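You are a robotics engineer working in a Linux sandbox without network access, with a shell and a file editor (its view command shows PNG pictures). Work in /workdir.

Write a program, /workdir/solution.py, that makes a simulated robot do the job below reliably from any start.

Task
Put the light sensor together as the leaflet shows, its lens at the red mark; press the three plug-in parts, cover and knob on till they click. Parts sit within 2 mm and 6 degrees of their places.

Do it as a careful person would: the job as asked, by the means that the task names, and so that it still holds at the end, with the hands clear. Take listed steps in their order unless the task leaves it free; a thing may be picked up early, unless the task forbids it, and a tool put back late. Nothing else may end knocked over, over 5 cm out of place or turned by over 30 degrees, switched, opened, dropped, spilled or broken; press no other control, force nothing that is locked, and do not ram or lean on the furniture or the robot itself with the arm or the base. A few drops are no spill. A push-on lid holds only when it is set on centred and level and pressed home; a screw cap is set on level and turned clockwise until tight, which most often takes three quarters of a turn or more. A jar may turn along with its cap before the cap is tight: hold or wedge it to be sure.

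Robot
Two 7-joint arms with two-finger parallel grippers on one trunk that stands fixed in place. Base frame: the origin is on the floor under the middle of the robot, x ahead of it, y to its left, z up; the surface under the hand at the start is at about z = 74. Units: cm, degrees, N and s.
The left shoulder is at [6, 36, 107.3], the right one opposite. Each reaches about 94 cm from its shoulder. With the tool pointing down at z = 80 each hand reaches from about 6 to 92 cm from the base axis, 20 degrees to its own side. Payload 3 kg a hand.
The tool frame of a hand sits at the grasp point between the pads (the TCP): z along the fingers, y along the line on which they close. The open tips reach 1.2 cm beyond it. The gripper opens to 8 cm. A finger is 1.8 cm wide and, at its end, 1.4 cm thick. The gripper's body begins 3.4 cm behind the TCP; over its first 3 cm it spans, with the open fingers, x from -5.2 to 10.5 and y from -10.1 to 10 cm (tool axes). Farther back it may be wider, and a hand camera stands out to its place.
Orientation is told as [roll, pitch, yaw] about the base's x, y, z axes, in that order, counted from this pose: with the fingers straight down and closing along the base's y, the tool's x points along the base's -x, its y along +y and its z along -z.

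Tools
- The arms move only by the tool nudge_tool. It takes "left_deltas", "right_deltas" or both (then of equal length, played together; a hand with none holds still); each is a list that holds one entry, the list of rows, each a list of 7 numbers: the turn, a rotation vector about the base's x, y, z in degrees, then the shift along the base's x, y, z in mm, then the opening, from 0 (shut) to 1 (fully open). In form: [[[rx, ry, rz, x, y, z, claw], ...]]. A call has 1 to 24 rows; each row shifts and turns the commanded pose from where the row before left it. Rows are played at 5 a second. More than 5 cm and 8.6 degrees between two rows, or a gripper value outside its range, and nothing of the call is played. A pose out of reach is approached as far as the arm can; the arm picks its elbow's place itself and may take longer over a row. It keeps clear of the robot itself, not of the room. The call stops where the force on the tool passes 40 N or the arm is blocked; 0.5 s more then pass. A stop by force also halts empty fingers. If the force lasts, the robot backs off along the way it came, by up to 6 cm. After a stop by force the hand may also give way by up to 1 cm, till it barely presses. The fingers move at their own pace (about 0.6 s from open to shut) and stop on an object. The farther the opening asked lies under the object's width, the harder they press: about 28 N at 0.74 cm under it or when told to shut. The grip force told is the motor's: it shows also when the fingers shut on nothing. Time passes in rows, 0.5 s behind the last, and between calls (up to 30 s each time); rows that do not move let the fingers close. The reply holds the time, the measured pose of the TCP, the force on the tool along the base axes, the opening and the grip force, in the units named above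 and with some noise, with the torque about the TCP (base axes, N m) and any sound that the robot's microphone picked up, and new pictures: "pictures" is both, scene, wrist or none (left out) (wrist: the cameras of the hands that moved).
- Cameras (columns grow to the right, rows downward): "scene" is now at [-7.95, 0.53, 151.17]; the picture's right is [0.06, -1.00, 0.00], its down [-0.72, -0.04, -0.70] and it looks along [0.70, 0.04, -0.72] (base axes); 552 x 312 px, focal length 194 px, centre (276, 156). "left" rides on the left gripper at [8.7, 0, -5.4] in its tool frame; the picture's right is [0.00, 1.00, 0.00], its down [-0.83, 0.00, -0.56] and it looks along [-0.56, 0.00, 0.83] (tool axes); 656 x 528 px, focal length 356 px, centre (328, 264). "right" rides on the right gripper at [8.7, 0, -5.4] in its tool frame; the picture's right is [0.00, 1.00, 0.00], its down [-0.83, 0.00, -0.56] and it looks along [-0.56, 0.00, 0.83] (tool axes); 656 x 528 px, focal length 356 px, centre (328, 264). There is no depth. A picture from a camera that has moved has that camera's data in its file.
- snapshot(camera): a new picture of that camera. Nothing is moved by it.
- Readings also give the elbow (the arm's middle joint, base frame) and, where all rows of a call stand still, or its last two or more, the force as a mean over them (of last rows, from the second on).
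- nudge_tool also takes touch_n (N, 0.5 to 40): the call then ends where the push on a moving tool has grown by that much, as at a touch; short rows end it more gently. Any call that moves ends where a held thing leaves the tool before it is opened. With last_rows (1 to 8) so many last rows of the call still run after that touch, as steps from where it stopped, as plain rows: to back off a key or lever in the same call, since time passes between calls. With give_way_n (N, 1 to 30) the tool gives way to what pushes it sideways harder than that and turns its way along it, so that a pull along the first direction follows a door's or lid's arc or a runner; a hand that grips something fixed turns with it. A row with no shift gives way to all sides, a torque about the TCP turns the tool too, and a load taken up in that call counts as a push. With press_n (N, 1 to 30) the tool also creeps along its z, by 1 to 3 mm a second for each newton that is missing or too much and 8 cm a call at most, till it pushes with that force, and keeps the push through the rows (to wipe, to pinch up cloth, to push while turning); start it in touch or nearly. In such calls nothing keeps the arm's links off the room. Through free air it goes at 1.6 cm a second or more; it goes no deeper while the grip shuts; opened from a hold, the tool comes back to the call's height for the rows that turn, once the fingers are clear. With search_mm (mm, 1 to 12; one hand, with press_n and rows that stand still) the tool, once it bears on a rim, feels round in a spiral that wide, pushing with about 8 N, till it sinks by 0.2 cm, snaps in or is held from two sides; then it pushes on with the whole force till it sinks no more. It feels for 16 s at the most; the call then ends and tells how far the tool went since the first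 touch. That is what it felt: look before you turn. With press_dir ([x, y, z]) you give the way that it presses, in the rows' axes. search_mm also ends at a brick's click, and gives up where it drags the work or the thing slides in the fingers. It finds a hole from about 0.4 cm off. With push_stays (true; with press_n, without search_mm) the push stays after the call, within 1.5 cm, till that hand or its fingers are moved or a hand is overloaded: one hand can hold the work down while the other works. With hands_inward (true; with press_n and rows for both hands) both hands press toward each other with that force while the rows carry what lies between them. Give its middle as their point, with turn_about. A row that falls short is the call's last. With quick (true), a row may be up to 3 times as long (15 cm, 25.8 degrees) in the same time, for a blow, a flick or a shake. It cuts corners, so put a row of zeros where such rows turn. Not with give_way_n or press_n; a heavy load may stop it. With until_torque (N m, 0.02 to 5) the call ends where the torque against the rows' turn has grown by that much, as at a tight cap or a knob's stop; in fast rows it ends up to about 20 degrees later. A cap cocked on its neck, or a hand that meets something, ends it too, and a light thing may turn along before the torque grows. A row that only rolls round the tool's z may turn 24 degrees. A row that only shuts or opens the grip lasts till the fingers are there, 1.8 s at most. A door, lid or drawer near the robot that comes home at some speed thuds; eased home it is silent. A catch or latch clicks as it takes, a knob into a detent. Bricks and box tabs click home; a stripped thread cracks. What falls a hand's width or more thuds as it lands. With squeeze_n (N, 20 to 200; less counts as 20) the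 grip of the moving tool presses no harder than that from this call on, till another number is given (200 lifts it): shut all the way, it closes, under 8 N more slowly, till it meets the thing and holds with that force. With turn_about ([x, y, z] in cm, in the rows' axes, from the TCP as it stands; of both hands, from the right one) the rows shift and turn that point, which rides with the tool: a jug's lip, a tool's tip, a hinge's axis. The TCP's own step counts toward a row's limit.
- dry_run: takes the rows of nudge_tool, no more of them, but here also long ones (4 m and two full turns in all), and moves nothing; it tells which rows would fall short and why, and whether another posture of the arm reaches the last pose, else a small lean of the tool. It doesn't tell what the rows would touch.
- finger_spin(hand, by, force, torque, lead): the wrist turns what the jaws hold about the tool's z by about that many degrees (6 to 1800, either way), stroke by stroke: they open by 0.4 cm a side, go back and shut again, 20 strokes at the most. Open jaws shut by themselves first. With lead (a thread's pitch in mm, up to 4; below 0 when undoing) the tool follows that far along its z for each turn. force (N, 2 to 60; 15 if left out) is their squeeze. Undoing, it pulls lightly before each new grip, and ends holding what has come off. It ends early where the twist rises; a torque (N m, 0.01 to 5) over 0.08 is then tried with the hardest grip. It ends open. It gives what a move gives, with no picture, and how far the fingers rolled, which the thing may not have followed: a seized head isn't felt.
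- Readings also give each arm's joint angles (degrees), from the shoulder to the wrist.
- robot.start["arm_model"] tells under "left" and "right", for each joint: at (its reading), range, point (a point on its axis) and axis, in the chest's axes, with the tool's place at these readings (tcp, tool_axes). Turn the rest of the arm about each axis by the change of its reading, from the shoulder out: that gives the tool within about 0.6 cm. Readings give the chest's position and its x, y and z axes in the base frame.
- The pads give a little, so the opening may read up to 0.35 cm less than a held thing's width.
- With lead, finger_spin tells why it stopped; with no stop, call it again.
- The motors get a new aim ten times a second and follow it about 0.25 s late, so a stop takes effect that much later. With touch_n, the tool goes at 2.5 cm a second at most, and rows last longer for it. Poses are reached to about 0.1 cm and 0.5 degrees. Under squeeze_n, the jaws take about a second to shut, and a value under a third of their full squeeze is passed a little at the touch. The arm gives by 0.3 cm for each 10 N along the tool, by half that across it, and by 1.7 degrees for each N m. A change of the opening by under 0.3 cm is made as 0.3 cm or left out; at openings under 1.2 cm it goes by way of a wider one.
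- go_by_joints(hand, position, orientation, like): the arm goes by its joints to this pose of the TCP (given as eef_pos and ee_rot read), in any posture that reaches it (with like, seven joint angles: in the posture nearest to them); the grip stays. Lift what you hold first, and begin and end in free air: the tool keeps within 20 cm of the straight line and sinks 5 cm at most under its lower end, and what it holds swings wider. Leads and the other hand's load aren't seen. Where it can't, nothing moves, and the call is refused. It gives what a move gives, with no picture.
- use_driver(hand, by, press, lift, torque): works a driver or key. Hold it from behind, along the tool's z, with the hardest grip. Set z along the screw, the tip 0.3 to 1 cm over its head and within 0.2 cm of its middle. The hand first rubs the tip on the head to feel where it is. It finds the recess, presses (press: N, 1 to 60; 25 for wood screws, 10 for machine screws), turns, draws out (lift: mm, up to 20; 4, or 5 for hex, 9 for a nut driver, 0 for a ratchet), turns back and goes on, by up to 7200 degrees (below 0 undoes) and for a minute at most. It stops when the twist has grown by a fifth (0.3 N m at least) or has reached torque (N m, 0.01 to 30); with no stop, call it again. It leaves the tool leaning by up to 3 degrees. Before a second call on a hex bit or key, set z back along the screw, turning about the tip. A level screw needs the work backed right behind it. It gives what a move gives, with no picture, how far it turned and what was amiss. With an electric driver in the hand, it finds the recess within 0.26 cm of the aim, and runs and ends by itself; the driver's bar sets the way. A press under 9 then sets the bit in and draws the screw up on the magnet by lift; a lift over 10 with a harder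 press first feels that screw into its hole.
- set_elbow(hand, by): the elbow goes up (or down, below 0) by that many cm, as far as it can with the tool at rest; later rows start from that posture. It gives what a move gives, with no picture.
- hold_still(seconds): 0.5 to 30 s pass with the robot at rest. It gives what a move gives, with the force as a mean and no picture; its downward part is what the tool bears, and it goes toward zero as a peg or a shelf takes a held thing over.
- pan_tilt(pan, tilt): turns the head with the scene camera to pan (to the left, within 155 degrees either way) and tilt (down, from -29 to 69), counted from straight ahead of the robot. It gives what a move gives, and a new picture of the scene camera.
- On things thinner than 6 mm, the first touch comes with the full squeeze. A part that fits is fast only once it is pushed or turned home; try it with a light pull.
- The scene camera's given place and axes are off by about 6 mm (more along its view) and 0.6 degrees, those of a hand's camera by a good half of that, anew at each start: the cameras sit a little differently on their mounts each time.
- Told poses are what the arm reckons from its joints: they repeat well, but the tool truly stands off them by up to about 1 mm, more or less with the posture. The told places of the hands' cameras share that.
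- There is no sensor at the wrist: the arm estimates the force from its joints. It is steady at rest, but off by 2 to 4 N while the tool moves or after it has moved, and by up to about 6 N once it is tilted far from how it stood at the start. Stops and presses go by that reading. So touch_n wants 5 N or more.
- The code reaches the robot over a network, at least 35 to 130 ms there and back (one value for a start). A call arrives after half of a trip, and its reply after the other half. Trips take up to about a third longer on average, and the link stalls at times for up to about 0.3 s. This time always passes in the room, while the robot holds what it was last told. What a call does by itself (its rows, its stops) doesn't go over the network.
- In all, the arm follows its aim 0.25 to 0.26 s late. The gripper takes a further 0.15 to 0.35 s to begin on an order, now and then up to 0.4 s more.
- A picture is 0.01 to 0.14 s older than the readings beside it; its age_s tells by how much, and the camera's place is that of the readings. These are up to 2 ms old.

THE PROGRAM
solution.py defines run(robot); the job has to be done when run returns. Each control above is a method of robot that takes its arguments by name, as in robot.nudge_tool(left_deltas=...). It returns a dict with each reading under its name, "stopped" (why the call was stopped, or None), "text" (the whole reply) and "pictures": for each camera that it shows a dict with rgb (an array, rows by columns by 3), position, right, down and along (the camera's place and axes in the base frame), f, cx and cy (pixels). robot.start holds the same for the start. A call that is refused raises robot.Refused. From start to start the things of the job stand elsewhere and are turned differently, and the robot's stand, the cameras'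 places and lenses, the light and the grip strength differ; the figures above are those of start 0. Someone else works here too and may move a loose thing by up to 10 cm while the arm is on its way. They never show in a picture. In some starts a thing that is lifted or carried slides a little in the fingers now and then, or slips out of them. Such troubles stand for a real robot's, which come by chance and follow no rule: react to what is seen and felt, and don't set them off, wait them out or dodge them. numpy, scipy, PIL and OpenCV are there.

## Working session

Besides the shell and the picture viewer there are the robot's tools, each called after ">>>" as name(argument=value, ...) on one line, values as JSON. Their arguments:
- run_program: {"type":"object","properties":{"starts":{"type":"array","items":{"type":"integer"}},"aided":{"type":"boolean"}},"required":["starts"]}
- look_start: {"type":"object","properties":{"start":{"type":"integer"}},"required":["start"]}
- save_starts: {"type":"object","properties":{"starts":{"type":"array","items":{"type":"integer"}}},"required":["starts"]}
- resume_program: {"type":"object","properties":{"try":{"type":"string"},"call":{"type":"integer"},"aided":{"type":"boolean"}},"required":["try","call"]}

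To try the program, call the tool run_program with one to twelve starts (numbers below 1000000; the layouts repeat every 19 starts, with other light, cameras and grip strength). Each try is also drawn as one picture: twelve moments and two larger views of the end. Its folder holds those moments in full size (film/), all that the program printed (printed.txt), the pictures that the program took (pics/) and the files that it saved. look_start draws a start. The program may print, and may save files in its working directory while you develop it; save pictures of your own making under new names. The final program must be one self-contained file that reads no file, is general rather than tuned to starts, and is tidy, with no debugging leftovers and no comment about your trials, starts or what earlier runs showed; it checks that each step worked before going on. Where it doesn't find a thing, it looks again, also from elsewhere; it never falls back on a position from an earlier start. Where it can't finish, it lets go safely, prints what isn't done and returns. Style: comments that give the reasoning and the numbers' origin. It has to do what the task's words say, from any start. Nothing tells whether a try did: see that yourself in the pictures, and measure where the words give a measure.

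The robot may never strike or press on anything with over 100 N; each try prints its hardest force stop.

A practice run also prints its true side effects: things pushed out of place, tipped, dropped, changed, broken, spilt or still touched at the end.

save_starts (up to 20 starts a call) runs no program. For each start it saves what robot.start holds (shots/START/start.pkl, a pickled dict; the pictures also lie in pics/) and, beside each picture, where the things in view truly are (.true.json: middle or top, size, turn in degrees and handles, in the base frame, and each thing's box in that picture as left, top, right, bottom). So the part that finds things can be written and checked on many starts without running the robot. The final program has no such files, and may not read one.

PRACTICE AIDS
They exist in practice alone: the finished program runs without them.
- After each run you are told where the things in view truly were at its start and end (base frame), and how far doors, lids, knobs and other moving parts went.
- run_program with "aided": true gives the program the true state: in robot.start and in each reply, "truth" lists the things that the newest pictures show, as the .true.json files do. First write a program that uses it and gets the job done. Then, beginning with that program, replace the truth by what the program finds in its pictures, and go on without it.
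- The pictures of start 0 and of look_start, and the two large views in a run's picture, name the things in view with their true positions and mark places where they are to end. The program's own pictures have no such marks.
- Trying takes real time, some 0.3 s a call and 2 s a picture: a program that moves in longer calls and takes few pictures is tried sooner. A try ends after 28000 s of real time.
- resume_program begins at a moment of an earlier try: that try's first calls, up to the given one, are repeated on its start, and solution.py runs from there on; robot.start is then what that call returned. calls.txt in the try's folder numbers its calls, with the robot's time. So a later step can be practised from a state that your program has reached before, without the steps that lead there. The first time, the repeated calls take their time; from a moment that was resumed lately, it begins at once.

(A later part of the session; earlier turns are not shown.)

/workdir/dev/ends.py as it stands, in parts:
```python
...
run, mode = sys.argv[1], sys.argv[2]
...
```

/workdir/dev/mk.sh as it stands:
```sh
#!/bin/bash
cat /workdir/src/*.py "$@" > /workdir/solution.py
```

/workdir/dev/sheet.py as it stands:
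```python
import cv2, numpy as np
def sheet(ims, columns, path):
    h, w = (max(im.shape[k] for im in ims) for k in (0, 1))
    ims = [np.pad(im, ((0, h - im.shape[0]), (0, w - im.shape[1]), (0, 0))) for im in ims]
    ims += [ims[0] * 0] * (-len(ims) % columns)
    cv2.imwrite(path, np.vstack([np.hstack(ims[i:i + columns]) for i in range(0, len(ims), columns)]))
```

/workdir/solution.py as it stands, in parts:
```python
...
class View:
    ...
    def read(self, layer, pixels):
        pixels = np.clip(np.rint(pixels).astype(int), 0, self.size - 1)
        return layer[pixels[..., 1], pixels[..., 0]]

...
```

```bash
cd /workdir && dev/mk.sh && awk 'length>120{print FNR": "length}' solution.py; diff dev/final_022.py solution.py; python -c "import ast;ast.parse(open('solution.py').read())"
```

```text
305,306c305,307
< # Other things lie on the table well to the sides of the kit board; the hands stay above this guess at them.
< BYSTANDERS = Shape([box(40, (s * 35, s * 70), (-1, 9), "print") for s in SIGNS], 20)
---
> # Heaps of cloth lie on the table well to the sides of the kit board; the hands stay above this guess at them.
> BYSTANDERS = Shape([Solid([(x, s * y, z) for x in (-40, 40) for y, z in ((35, -1), (40, 9), (70, 9), (70, -1))],
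>                           "print") for s in SIGNS], 20)
1913,1914c1914,1918
<         """Out of the other hand's way, above the things beside the kit, and a forearm's breadth from the wall."""
<         return pose(np.array([62, self.kit.tray[1, 3], self.kit.table + 22]) + 48 * side_of(hand), DOWN)
---
>         """Out of the other hand's way, above the things beside the kit, and a forearm's breadth from the wall.
> 
>         A loaded hand stays over the bare table before the kit, where a part that falls is easily had again."""
>         ahead, aside = (62, 48) if self.load(hand) is None else (self.kit.tray[0, 3] - TRAY_HALF[0] - 7, 15)
>         return pose(np.array([ahead, self.kit.tray[1, 3], self.kit.table + 22]) + aside * side_of(hand), DOWN)
```

>>> run_program(starts=[85,95,96,97,98,99,100,101,102,103])

```text
start 85: the program ran to its end; ended at 1078 s after 640 calls; force stops 0; side effects: none; picture: runs/023_start85/film.png
truly, at the start (base frame, cm): lens panel middle [79.1, -0.3, 75.2], turned -178.0 degrees; socket panel middle [63.0, 22.2, 75.7], turned 160.0 degrees; circuit board middle [75.5, 16.4, 76.9], turned 177.0 degrees; relay middle [75.6, 8.5, 75.5], turned -136.0 degrees; blade fuse middle [79.7, 11.3, 75.1], turned -3.0 degrees; terminal plug middle [69.4, -14.9, 75.3], turned 115.0 degrees; sensor cover middle [65.0, -7.3, 76.1], turned 171.0 degrees; trimmer knob middle [73.9, 4.9, 75.4], turned -87.0 degrees; yellow cloth middle [61.6, -43.0, 75.7], its own corners [[71.7, -40.4, 74.8], [69.6, -48.5, 74.1], [56.4, -46.5, 74.1], [56.7, -32.9, 74.1]], 29% lying open; grey t-shirt middle [65.7, 51.7, 78.4], its own corners (two of the hem, then the upper outer ends) [[66.6, 42.3, 74.4], [63.8, 52.7, 74.2],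 [78.6, 43.6, 75.2], [59.8, 44.8, 74.1]], the middle of its top edge [69.0, 62.7, 74.4], 12% lying open; sensor base middle [69.0, 4.0, 76.7], turned -90.0 degrees; sensor kit board middle [69.0, 4.0, 75.1], turned -90.0 degrees
truly, at the end (base frame, cm): socket panel middle [69.0, -1.7, 76.8], turned -90.0 degrees; sensor cover middle [69.0, 4.0, 77.6], turned 90.0 degrees; trimmer knob middle [69.0, 3.9, 79.7], turned 169.0 degrees; grey t-shirt middle [65.7, 51.7, 78.3], its own corners (two of the hem, then the upper outer ends) [[66.6, 42.3, 74.4], [63.8, 52.7, 74.2], [78.7, 43.7, 75.2], [59.8, 44.8, 74.1]], the middle of its top edge [69.0, 62.7, 74.4], 12% lying open; yellow cloth middle [61.6, -43.0, 75.7], its own corners [[71.7, -40.4, 74.8], [69.6, -48.5, 74.1], [56.4, -46.5, 74.1], [56.7, -32.9, 74.1]], 29% lying open; folded grey t-shirt middle [50.4, 78.1, 76.9], turned -89.0 degrees; folded grey t-shirt middle [50.9, 78.7, 75.0], turned -91.0 degrees
board: in its place
relay: in its place, with a click
fuse: in its place, with a click
plug: in its place, with a click
lens panel: in its place
socket panel: the socket panel isn't where it was thought to be
socket panel: in its place
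cover: in its place, with a click
knob: in its place, with a click

start 95: the program ran to its end; ended at 1035 s after 612 calls; force stops 0; side effects: none; picture: runs/023_start95/film.png
truly, at the start (base frame, cm): lens panel middle [79.0, -3.2, 75.2], turned 179.0 degrees; socket panel middle [69.6, 17.8, 75.7], turned -12.0 degrees; circuit board middle [73.5, 11.5, 77.7], turned -90.0 degrees; relay middle [76.1, 3.7, 75.5], turned 68.0 degrees; blade fuse middle [79.1, -8.7, 75.1], turned -117.0 degrees; terminal plug middle [73.9, -14.5, 75.3], turned -165.0 degrees; sensor cover middle [64.5, -16.0, 76.1], turned -88.0 degrees; trimmer knob middle [80.9, -13.6, 74.6], turned 179.0 degrees; sensor base middle [69.0, -1.0, 76.7], turned -90.0 degrees; sensor kit board middle [69.0, -1.0, 75.1], turned -90.0 degrees; grey t-shirt middle [65.7, 46.7, 78.4], its own corners (two of the hem, then the upper outer ends) [[66.6, 37.3, 74.4], [63.8, 47.8, 74.2], [78.6, 38.7, 75.2], [59.7, 39.8, 74.1]], the middle of its top edge [68.9, 57.8, 74.4], 12% lying open; yellow cloth middle [61.6, -47.9, 75.7], its own corners [[71.7, -45.4, 74.8], [69.6, -53.4, 74.1], [56.4, -51.5, 74.1], [56.7, -37.9, 74.1]], 29% lying open
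truly, at the end (base frame, cm): lens panel middle [69.1, 4.3, 76.8], turned -90.0 degrees; socket panel middle [69.1, -6.7, 76.8], turned -90.0 degrees; circuit board middle [69.1, -0.9, 77.7], turned -90.0 degrees; relay middle [69.1, 1.5, 77.0], turned 90.0 degrees; blade fuse middle [69.1, -2.5, 76.8], turned -90.0 degrees; terminal plug middle [69.1, -4.2, 76.9], turned -90.0 degrees; sensor cover middle [69.1, -1.0, 77.6], turned -90.0 degrees; trimmer knob middle [69.1, -0.9, 79.7], turned -98.0 degrees; grey t-shirt middle [65.7, 46.7, 78.4], its own corners (two of the hem, then the upper outer ends) [[66.6, 37.3, 74.4], [63.8, 47.8, 74.2], [78.6, 38.7, 75.2], [59.7, 39.8, 74.1]], the middle of its top edge [68.9, 57.8, 74.4], 12% lying open; yellow cloth middle [61.6, -47.9, 75.7], its own corners [[71.7, -45.4, 74.8], [69.6, -53.4, 74.1], [56.4, -51.5, 74.1], [56.7, -37.9, 74.1]], 29% lying open; folded grey t-shirt middle [50.3, 73.1, 76.9], turned -89.0 degrees; folded grey t-shirt middle [50.9, 73.8, 75.0], turned -91.0 degrees
board: in its place
relay: in its place, with a click
fuse: in its place, with a click
plug: in its place, with a click
lens panel: in its place
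socket panel: in its place
cover: in its place, with a click
knob: in its place, with a click

start 96: the program ran to its end; ended at 1013 s after 614 calls; force stops 0; side effects: none; picture: runs/023_start96/film.png
truly, at the start (base frame, cm): lens panel middle [66.5, 16.0, 75.2], turned 148.0 degrees; socket panel middle [77.6, 8.8, 75.7], turned 161.0 degrees; circuit board middle [73.5, 11.5, 77.7], turned -90.0 degrees; relay middle [68.0, 7.2, 75.5], turned 0.0 degrees; blade fuse middle [76.7, -20.7, 75.1], turned -38.0 degrees; terminal plug middle [63.9, 9.5, 75.3], turned -25.0 degrees; sensor cover middle [78.1, -3.4, 76.1], turned -96.0 degrees; trimmer knob middle [69.8, -9.5, 75.4], turned -12.0 degrees; grey t-shirt middle [65.7, 46.7, 78.4], its own corners (two of the hem, then the upper outer ends) [[66.6, 37.3, 74.4], [63.8, 47.8, 74.2], [78.6, 38.7, 75.2], [59.7, 39.8, 74.1]], the middle of its top edge [68.9, 57.8, 74.4], 12% lying open; yellow cloth middle [61.6, -47.9, 75.7], its own corners [[71.7, -45.4, 74.8], [69.6, -53.4, 74.1], [56.4, -51.5, 74.1], [56.7, -37.9, 74.1]], 29% lying open; sensor base middle [69.0, -1.0, 76.7], turned -90.0 degrees; sensor kit board middle [69.0, -1.0, 75.1], turned -90.0 degrees
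truly, at the end (base frame, cm): lens panel middle [69.1, 4.4, 76.8], turned -90.0 degrees; socket panel middle [69.1, -6.6, 76.8], turned -90.0 degrees; circuit board middle [69.1, -0.9, 77.7], turned -90.0 degrees; relay middle [69.1, 1.5, 77.0], turned 90.0 degrees; blade fuse middle [69.1, -2.5, 76.8], turned -90.0 degrees; sensor cover middle [69.1, -0.9, 77.6], turned -90.0 degrees; trimmer knob middle [69.1, -0.9, 79.7], turned -19.0 degrees; grey t-shirt middle [65.7, 46.7, 78.4], its own corners (two of the hem, then the upper outer ends) [[66.6, 37.3, 74.4], [63.8, 47.8, 74.2], [78.6, 38.7, 75.2], [59.7, 39.8, 74.1]], the middle of its top edge [68.9, 57.8, 74.4], 12% lying open; yellow cloth middle [61.6, -47.9, 75.7], its own corners [[71.7, -45.4, 74.8], [69.6, -53.4, 74.1], [56.4, -51.5, 74.1], [56.7, -37.9, 74.1]], 29% lying open; folded grey t-shirt middle [50.3, 73.1, 76.9], turned -89.0 degrees; folded grey t-shirt middle [50.9, 73.8, 75.0], turned -91.0 degrees
board: in its place
relay: in its place, with a click
fuse: in its place, with a click
plug: in its place, with a click
lens panel: in its place
socket panel: in its place
cover: in its place, with a click
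knob: in its place, with a click

start 97: the program ran to its end; ended at 1199 s after 697 calls; force stops 0; side effects: none; picture: runs/023_start97/film.png
truly, at the start (base frame, cm): lens panel middle [63.5, 10.9, 75.2], turned -175.0 degrees; socket panel middle [59.9, 18.1, 75.7], turned 104.0 degrees; circuit board middle [74.5, 18.5, 76.9], turned -88.0 degrees; relay middle [74.3, 6.5, 75.5], turned -165.0 degrees; blade fuse middle [65.4, -10.5, 75.1], turned -102.0 degrees; terminal plug middle [69.1, -14.6, 75.3], turned -120.0 degrees; sensor cover middle [59.5, -16.0, 76.1], turned -88.0 degrees; trimmer knob middle [74.4, -14.4, 75.4], turned -57.0 degrees; sensor base middle [64.0, -1.0, 76.7], turned -90.0 degrees; sensor kit board middle [64.0, -1.0, 75.1], turned -90.0 degrees; yellow cloth middle [56.6, -47.9, 75.7], its own corners [[66.7, -45.4, 74.8], [64.6, -53.4, 74.1], [51.4, -51.5, 74.1], [51.7, -37.9, 74.1]], 29% lying open; grey t-shirt middle [60.7, 46.7, 78.4], its own corners (two of the hem, then the upper outer ends) [[61.6, 37.3, 74.4], [58.8, 47.8, 74.2], [73.6, 38.7, 75.2], [54.7, 39.8, 74.1]], the middle of its top edge [63.9, 57.8, 74.4], 12% lying open
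truly, at the end (base frame, cm): socket panel middle [64.1, -6.6, 76.8], turned -90.0 degrees; circuit board middle [64.1, -0.9, 77.7], turned -90.0 degrees; sensor cover middle [64.1, -1.0, 77.6], turned -90.0 degrees; grey t-shirt middle [60.7, 46.7, 78.4], its own corners (two of the hem, then the upper outer ends) [[61.6, 37.3, 74.4], [58.8, 47.8, 74.2], [73.6, 38.7, 75.2], [54.7, 39.8, 74.1]], the middle of its top edge [63.9, 57.8, 74.4], 12% lying open; yellow cloth middle [56.6, -47.9, 75.7], its own corners [[66.7, -45.4, 74.8], [64.6, -53.4, 74.1], [51.4, -51.5, 74.1], [51.7, -37.9, 74.1]], 29% lying open; folded grey t-shirt middle [45.3, 73.1, 76.9], turned -89.0 degrees; folded grey t-shirt middle [45.9, 73.8, 75.0], turned -91.0 degrees
board: in its place
relay: in its place, with a click
fuse: in its place, with a click
plug: in its place, with a click
lens panel: in its place
socket panel: in its place
cover: in its place, with a click
knob: in its place, with a click

start 98: the program ran to its end; ended at 1417 s after 851 calls; force stops 0; side effects: none; picture: runs/023_start98/film.png
truly, at the start (base frame, cm): lens panel middle [60.4, 24.9, 75.2], turned 141.0 degrees; socket panel middle [77.1, 9.4, 74.8], turned 136.0 degrees; circuit board middle [70.7, 23.1, 77.6], turned -143.0 degrees; relay middle [59.8, 20.7, 75.5], turned -1.0 degrees; blade fuse middle [77.1, 11.4, 74.3], turned 22.0 degrees; terminal plug middle [68.3, 0.9, 75.3], turned 169.0 degrees; sensor cover middle [59.5, -6.0, 76.1], turned -88.0 degrees; trimmer knob middle [69.4, 12.9, 75.4], turned 46.0 degrees; yellow cloth middle [56.6, -38.0, 75.7], its own corners [[66.7, -35.4, 74.8], [64.6, -43.5, 74.1], [51.4, -41.5, 74.1], [51.7, -27.9,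 74.1]], 29% lying open; sensor base middle [64.0, 9.0, 76.7], turned -90.0 degrees; sensor kit board middle [64.0, 9.0, 75.1], turned -90.0 degrees
truly, at the end (base frame, cm): socket panel middle [64.0, 3.3, 76.8], turned -90.0 degrees; sensor cover middle [64.1, 8.9, 77.6], turned -90.0 degrees; trimmer knob middle [64.1, 8.9, 79.7], turned -21.0 degrees; grey t-shirt middle [60.7, 56.7, 78.4], its own corners (two of the hem, then the upper outer ends) [[61.6, 47.3, 74.4], [58.8, 57.7, 74.2], [73.6, 48.6, 75.2], [54.8, 49.8, 74.1]], the middle of its top edge [64.0, 67.7, 74.4], 12% lying open; yellow cloth middle [56.6, -38.0, 75.7], its own corners [[66.7, -35.4, 74.8], [64.6, -43.5, 74.1], [51.4, -41.5, 74.1], [51.7, -27.9, 74.1]], 29% lying open; folded grey t-shirt middle [45.4, 83.1, 76.9], turned -89.0 degrees; folded grey t-shirt middle [45.9, 83.7, 75.0], turned -91.0 degrees
board: in its place
relay: the relay isn't where it was thought to be
relay: stopped in row 15 (right hand): the held thing left the tool; the commanded pose is now the measured one
relay: the relay isn't where it was thought to be
relay: in its place, with a click
fuse: in its place, with a click
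plug: in its place, with a click
lens panel: in its place
socket panel: in its place
cover: in its place, with a click
knob: in its place, with a click

start 99: the program ran to its end; ended at 1480 s after 845 calls; force stops 0; side effects: none; picture: runs/023_start99/film.png
truly, at the start (base frame, cm): lens panel middle [68.7, 15.5, 75.7], turned 90.0 degrees; socket panel middle [62.0, 17.1, 75.6], turned 99.0 degrees; circuit board middle [74.6, 20.3, 76.9], turned 90.0 degrees; relay middle [74.5, -10.7, 75.5], turned -133.0 degrees; blade fuse middle [67.1, -9.0, 75.1], turned -100.0 degrees; terminal plug middle [73.0, 2.0, 75.3], turned 157.0 degrees; sensor cover middle [59.1, -22.4, 76.1], turned -125.0 degrees; trimmer knob middle [70.3, -12.6, 75.4], turned 139.0 degrees; sensor base middle [64.0, -1.0, 76.7], turned -90.0 degrees; sensor kit board middle [64.0, -1.0, 75.1], turned -90.0 degrees; yellow cloth middle [56.6, -48.0, 75.7], its own corners [[66.7, -45.4, 74.8], [64.6, -53.5, 74.1], [51.4, -51.5, 74.1], [51.7, -37.9, 74.1]], 29% lying open; sensor leaflet middle [90.7, -4.5, 87.3], turned -85.0 degrees; grey t-shirt middle [60.7, 46.7, 78.4], its own corners (two of the hem, then the upper outer ends) [[61.6, 37.3, 74.4], [58.8, 47.7, 74.2], [73.6, 38.6, 75.2], [54.8, 39.8, 74.1]], the middle of its top edge [64.0, 57.7, 74.4], 12% lying open
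truly, at the end (base frame, cm): socket panel middle [64.1, -6.7, 76.8], turned -90.0 degrees; sensor cover middle [64.1, -1.0, 77.6], turned -90.0 degrees; grey t-shirt middle [60.7, 46.7, 78.4], its own corners (two of the hem, then the upper outer ends) [[61.6, 37.3, 74.4], [58.8, 47.7, 74.2], [73.6, 38.6, 75.2], [54.8, 39.8, 74.1]], the middle of its top edge [64.0, 57.7, 74.4], 12% lying open; yellow cloth middle [56.6, -48.0, 75.7], its own corners [[66.7, -45.4, 74.8], [64.6, -53.5, 74.1], [51.4, -51.5, 74.1], [51.7, -37.9, 74.1]], 29% lying open; folded grey t-shirt middle [45.4, 73.1, 76.9], turned -89.0 degrees; folded grey t-shirt middle [45.9, 73.7, 75.0], turned -91.0 degrees
board: stopped in row 5 (left hand): the held thing left the tool; the commanded pose is now the measured one
board: in its place
relay: in its place, with a click
fuse: in its place, with a click
plug: the plug has moved
plug: the plug isn't where it was thought to be
plug: in its place, with a click
lens panel: in its place
socket panel: in its place
cover: in its place, with a click
knob: stopped in row 4 (right hand): the held thing left the tool; the commanded pose is now the measured one
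knob: in its place, with a click

start 100: the program ran to its end; ended at 1190 s after 680 calls; force stops 0; side effects: none; picture: runs/023_start100/film.png
truly, at the start (base frame, cm): lens panel middle [73.5, 14.9, 76.5], turned -90.0 degrees; socket panel middle [65.0, 13.8, 76.5], turned -90.0 degrees; circuit board middle [75.4, 10.7, 77.5], turned -175.0 degrees; relay middle [82.0, -10.1, 75.1], turned 91.0 degrees; blade fuse middle [81.7, -16.1, 74.3], turned -149.0 degrees; terminal plug middle [76.8, -17.4, 75.3], turned -47.0 degrees; sensor cover middle [66.7, -27.2, 76.1], turned -111.0 degrees; trimmer knob middle [75.2, -5.1, 75.4], turned 171.0 degrees; sensor base middle [69.0, -6.0, 76.7], turned -90.0 degrees; sensor kit board middle [69.0, -6.0, 75.1], turned -90.0 degrees; grey t-shirt middle [65.7, 41.7, 78.4], its own corners (two of the hem, then the upper outer ends) [[66.6, 32.3, 74.4], [63.8, 42.8, 74.2], [78.6, 33.7, 75.2], [59.7, 34.8, 74.1]], the middle of its top edge [68.9, 52.8, 74.4], 12% lying open; yellow cloth middle [61.6, -52.9, 75.7], its own corners [[71.7, -50.4, 74.8], [69.7, -58.4, 74.1], [56.4, -56.5, 74.1], [56.7, -42.9, 74.1]], 29% lying open
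truly, at the end (base frame, cm): socket panel middle [69.1, -11.7, 76.8], turned -90.0 degrees; sensor cover middle [69.1, -6.0, 77.6], turned -90.0 degrees; grey t-shirt middle [65.7, 41.7, 78.4], its own corners (two of the hem, then the upper outer ends) [[66.6, 32.3, 74.4], [63.8, 42.8, 74.2], [78.6, 33.7, 75.2], [59.7, 34.8, 74.1]], the middle of its top edge [68.9, 52.8, 74.4], 12% lying open; yellow cloth middle [61.6, -52.9, 75.7], its own corners [[71.7, -50.4, 74.8], [69.7, -58.4, 74.1], [56.4, -56.5, 74.1], [56.7, -42.9, 74.1]], 29% lying open; folded grey t-shirt middle [50.3, 68.1, 76.9], turned -89.0 degrees; folded grey t-shirt middle [50.9, 68.8, 75.0], turned -91.0 degrees
board: the board isn't where it was thought to be
board: in its place
relay: in its place, with a click
fuse: in its place, with a click
plug: in its place, with a click
lens panel: in its place
socket panel: in its place
cover: in its place, with a click
knob: in its place, with a click

start 101: the program ran to its end; ended at 1255 s after 709 calls; force stops 0; side effects: none; picture: runs/023_start101/film.png
truly, at the start (base frame, cm): lens panel middle [73.9, 16.1, 75.2], turned 176.0 degrees; socket panel middle [73.1, 1.3, 75.7], turned -74.0 degrees; circuit board middle [62.9, 11.7, 76.9], turned -55.0 degrees; relay middle [73.3, -17.0, 75.5], turned 155.0 degrees; blade fuse middle [76.3, -21.2, 74.3], turned -14.0 degrees; terminal plug middle [71.5, -7.2, 75.3], turned 159.0 degrees; sensor cover middle [61.4, -14.3, 76.1], turned -89.0 degrees; trimmer knob middle [76.5, 10.8, 74.8], turned -95.0 degrees; sensor base middle [64.0, -1.0, 76.7], turned -90.0 degrees; sensor kit board middle [64.0, -1.0, 75.1], turned -90.0 degrees; grey t-shirt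 middle [60.7, 46.7, 78.4], its own corners (two of the hem, then the upper outer ends) [[61.6, 37.3, 74.4], [58.8, 47.7, 74.2], [73.6, 38.6, 75.2], [54.8, 39.8, 74.1]], the middle of its top edge [64.0, 57.7, 74.4], 12% lying open; yellow cloth middle [56.6, -48.0, 75.7], its own corners [[66.7, -45.4, 74.8], [64.6, -53.5, 74.1], [51.4, -51.5, 74.1], [51.7, -37.9, 74.1]], 29% lying open; sensor leaflet middle [89.3, 2.1, 87.3], turned -89.0 degrees
truly, at the end (base frame, cm): socket panel middle [64.0, -6.7, 76.8], turned -90.0 degrees; sensor cover middle [64.0, -1.1, 77.6], turned -90.0 degrees; trimmer knob middle [64.0, -1.0, 79.7], turned -35.0 degrees; grey t-shirt middle [60.7, 46.7, 78.4], its own corners (two of the hem, then the upper outer ends) [[61.6, 37.3, 74.4], [58.8, 47.7, 74.2], [73.6, 38.6, 75.2], [54.8, 39.8, 74.1]], the middle of its top edge [64.0, 57.7, 74.4], 12% lying open; yellow cloth middle [56.6, -48.0, 75.7], its own corners [[66.7, -45.4, 74.8], [64.6, -53.5, 74.1], [51.4, -51.5, 74.1], [51.7, -37.9, 74.1]], 29% lying open; folded grey t-shirt middle [45.4, 73.1, 76.9], turned -89.0 degrees; folded grey t-shirt middle [45.9, 73.7, 75.0], turned -91.0 degrees
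board: in its place
relay: in its place, with a click
fuse: in its place, with a click
plug: in its place, with a click
lens panel: in its place
socket panel: the left hand fell short of its aim
socket panel: in its place
cover: in its place, with a click
knob: in its place, with a click

start 102: the program ran to its end; ended at 1301 s after 731 calls; force stops 0; side effects: none; picture: runs/023_start102/film.png
truly, at the start (base frame, cm): lens panel middle [65.2, 30.2, 76.5], turned 116.0 degrees; socket panel middle [60.6, 24.9, 75.7], turned -147.0 degrees; circuit board middle [68.5, 21.5, 77.7], turned -90.0 degrees; relay middle [74.4, -7.7, 75.5], turned -171.0 degrees; blade fuse middle [76.1, 12.6, 74.3], turned 26.0 degrees; terminal plug middle [71.5, 9.1, 75.3], turned -42.0 degrees; sensor cover middle [59.7, -8.9, 76.1], turned -130.0 degrees; trimmer knob middle [58.8, 0.1, 75.4], turned 143.0 degrees; sensor base middle [64.0, 9.0, 76.7], turned -90.0 degrees; sensor kit board middle [64.0, 9.0, 75.1], turned -90.0 degrees; grey t-shirt middle [60.7, 56.7, 78.4], its own corners (two of the hem, then the upper outer ends) [[61.6, 47.3, 74.4], [58.8, 57.7, 74.2], [73.6, 48.6, 75.2], [54.8, 49.8, 74.1]], the middle of its top edge [64.0, 67.7, 74.4], 12% lying open; yellow cloth middle [56.6, -38.0, 75.7], its own corners [[66.7, -35.4, 74.8], [64.6, -43.5, 74.1], [51.4, -41.5, 74.1], [51.7, -27.9, 74.1]], 29% lying open; sensor leaflet middle [89.1, 2.3, 87.3], turned -90.0 degrees
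truly, at the end (base frame, cm): socket panel middle [64.0, 3.3, 76.8], turned -90.0 degrees; sensor cover middle [64.0, 9.0, 77.6], turned -90.0 degrees; trimmer knob middle [64.0, 8.9, 79.7], turned 166.0 degrees; grey t-shirt middle [60.7, 56.7, 78.4], its own corners (two of the hem, then the upper outer ends) [[61.6, 47.3, 74.4], [58.8, 57.7, 74.2], [73.6, 48.6, 75.2], [54.8, 49.8, 74.1]], the middle of its top edge [64.0, 67.7, 74.4], 12% lying open; yellow cloth middle [56.6, -38.0, 75.7], its own corners [[66.7, -35.4, 74.8], [64.6, -43.5, 74.1], [51.4, -41.5, 74.1], [51.7, -27.9, 74.1]], 29% lying open; folded grey t-shirt middle [45.4, 83.1, 76.9], turned -89.0 degrees; folded grey t-shirt middle [45.9, 83.7, 75.0], turned -91.0 degrees
board: in its place
relay: in its place, with a click
fuse: in its place, with a click
plug: in its place, with a click
lens panel: in its place
socket panel: in its place
cover: in its place, with a click
knob: the knob isn't where it was thought to be
knob: in its place, with a click

start 103: the program ran to its end; ended at 1091 s after 646 calls; force stops 0; side effects: none; picture: runs/023_start103/film.png
truly, at the start (base frame, cm): lens panel middle [74.1, 14.8, 75.2], turned 172.0 degrees; socket panel middle [59.5, 14.9, 75.7], turned -103.0 degrees; circuit board middle [73.9, 5.5, 77.1], turned -72.0 degrees; relay middle [76.3, -5.0, 75.0], turned -81.0 degrees; blade fuse middle [71.1, -16.3, 75.1], turned 38.0 degrees; terminal plug middle [67.2, -19.7, 75.3], turned -46.0 degrees; sensor cover middle [60.8, -19.7, 76.1], turned 78.0 degrees; trimmer knob middle [71.2, -7.1, 75.4], turned -117.0 degrees; yellow cloth middle [56.6, -47.9, 75.7], its own corners [[66.7, -45.4, 74.8], [64.6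, -53.4, 74.1], [51.4, -51.5, 74.1], [51.7, -37.9, 74.1]], 29% lying open; sensor base middle [64.0, -1.0, 76.7], turned -90.0 degrees; sensor kit board middle [64.0, -1.0, 75.1], turned -90.0 degrees; grey t-shirt middle [60.7, 46.7, 78.4], its own corners (two of the hem, then the upper outer ends) [[61.6, 37.3, 74.4], [58.8, 47.8, 74.2], [73.6, 38.7, 75.2], [54.7, 39.8, 74.1]], the middle of its top edge [63.9, 57.8, 74.4], 12% lying open
truly, at the end (base frame, cm): lens panel middle [64.0, 4.4, 76.8], turned -90.0 degrees; socket panel middle [64.1, -6.6, 76.8], turned -90.0 degrees; circuit board middle [64.0, -0.9, 77.7], turned -90.0 degrees; relay middle [64.0, 1.6, 77.0], turned 90.0 degrees; blade fuse middle [64.0, -2.4, 76.8], turned -90.0 degrees; terminal plug middle [64.0, -4.2, 76.9], turned -90.0 degrees; sensor cover middle [64.1, -0.9, 77.6], turned 90.0 degrees; trimmer knob middle [64.0, -0.9, 79.7], turned -152.0 degrees; grey t-shirt middle [60.7, 46.7, 78.4], its own corners (two of the hem, then the upper outer ends) [[61.6, 37.3, 74.4], [58.8, 47.8, 74.2], [73.6, 38.7, 75.2], [54.7, 39.8, 74.1]], the middle of its top edge [63.9, 57.8, 74.4], 12% lying open; yellow cloth middle [56.6, -47.9, 75.7], its own corners [[66.7, -45.4, 74.8], [64.6, -53.4, 74.1], [51.4, -51.5, 74.1], [51.7, -37.9, 74.1]], 29% lying open; folded grey t-shirt middle [45.3, 73.1, 76.9], turned -89.0 degrees; folded grey t-shirt middle [45.9, 73.8, 75.0], turned -91.0 degrees
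board: in its place
relay: the relay has moved
relay: in its place, with a click
fuse: in its place, with a click
plug: in its place, with a click
lens panel: in its place
socket panel: in its place
cover: in its place, with a click
knob: in its place, with a click
```

```bash
cd /workdir && cp solution.py dev/final_023.py && rm -rf dev/src_023 && cp -r src dev/src_023 && cat > dev/both.py <<'E'
import sys,subprocess,cv2,numpy as np
ims=[]
for m in ('first','last'):
    subprocess.run(['python','/workdir/dev/ends.py',sys.argv[1],m]); ims.append(cv2.imread('/workdir/dev/o.png'))
h=max(i.shape[0] for i in ims); ims=[cv2.copyMakeBorder(i,0,h-i.shape[0],0,0,0) for i in ims]
cv2.imwrite('/workdir/dev/o.png',cv2.resize(np.hstack(ims),None,fx=.6,fy=.6,interpolation=cv2.INTER_AREA))
E
python dev/both.py 023
```

```text
(no output)
```

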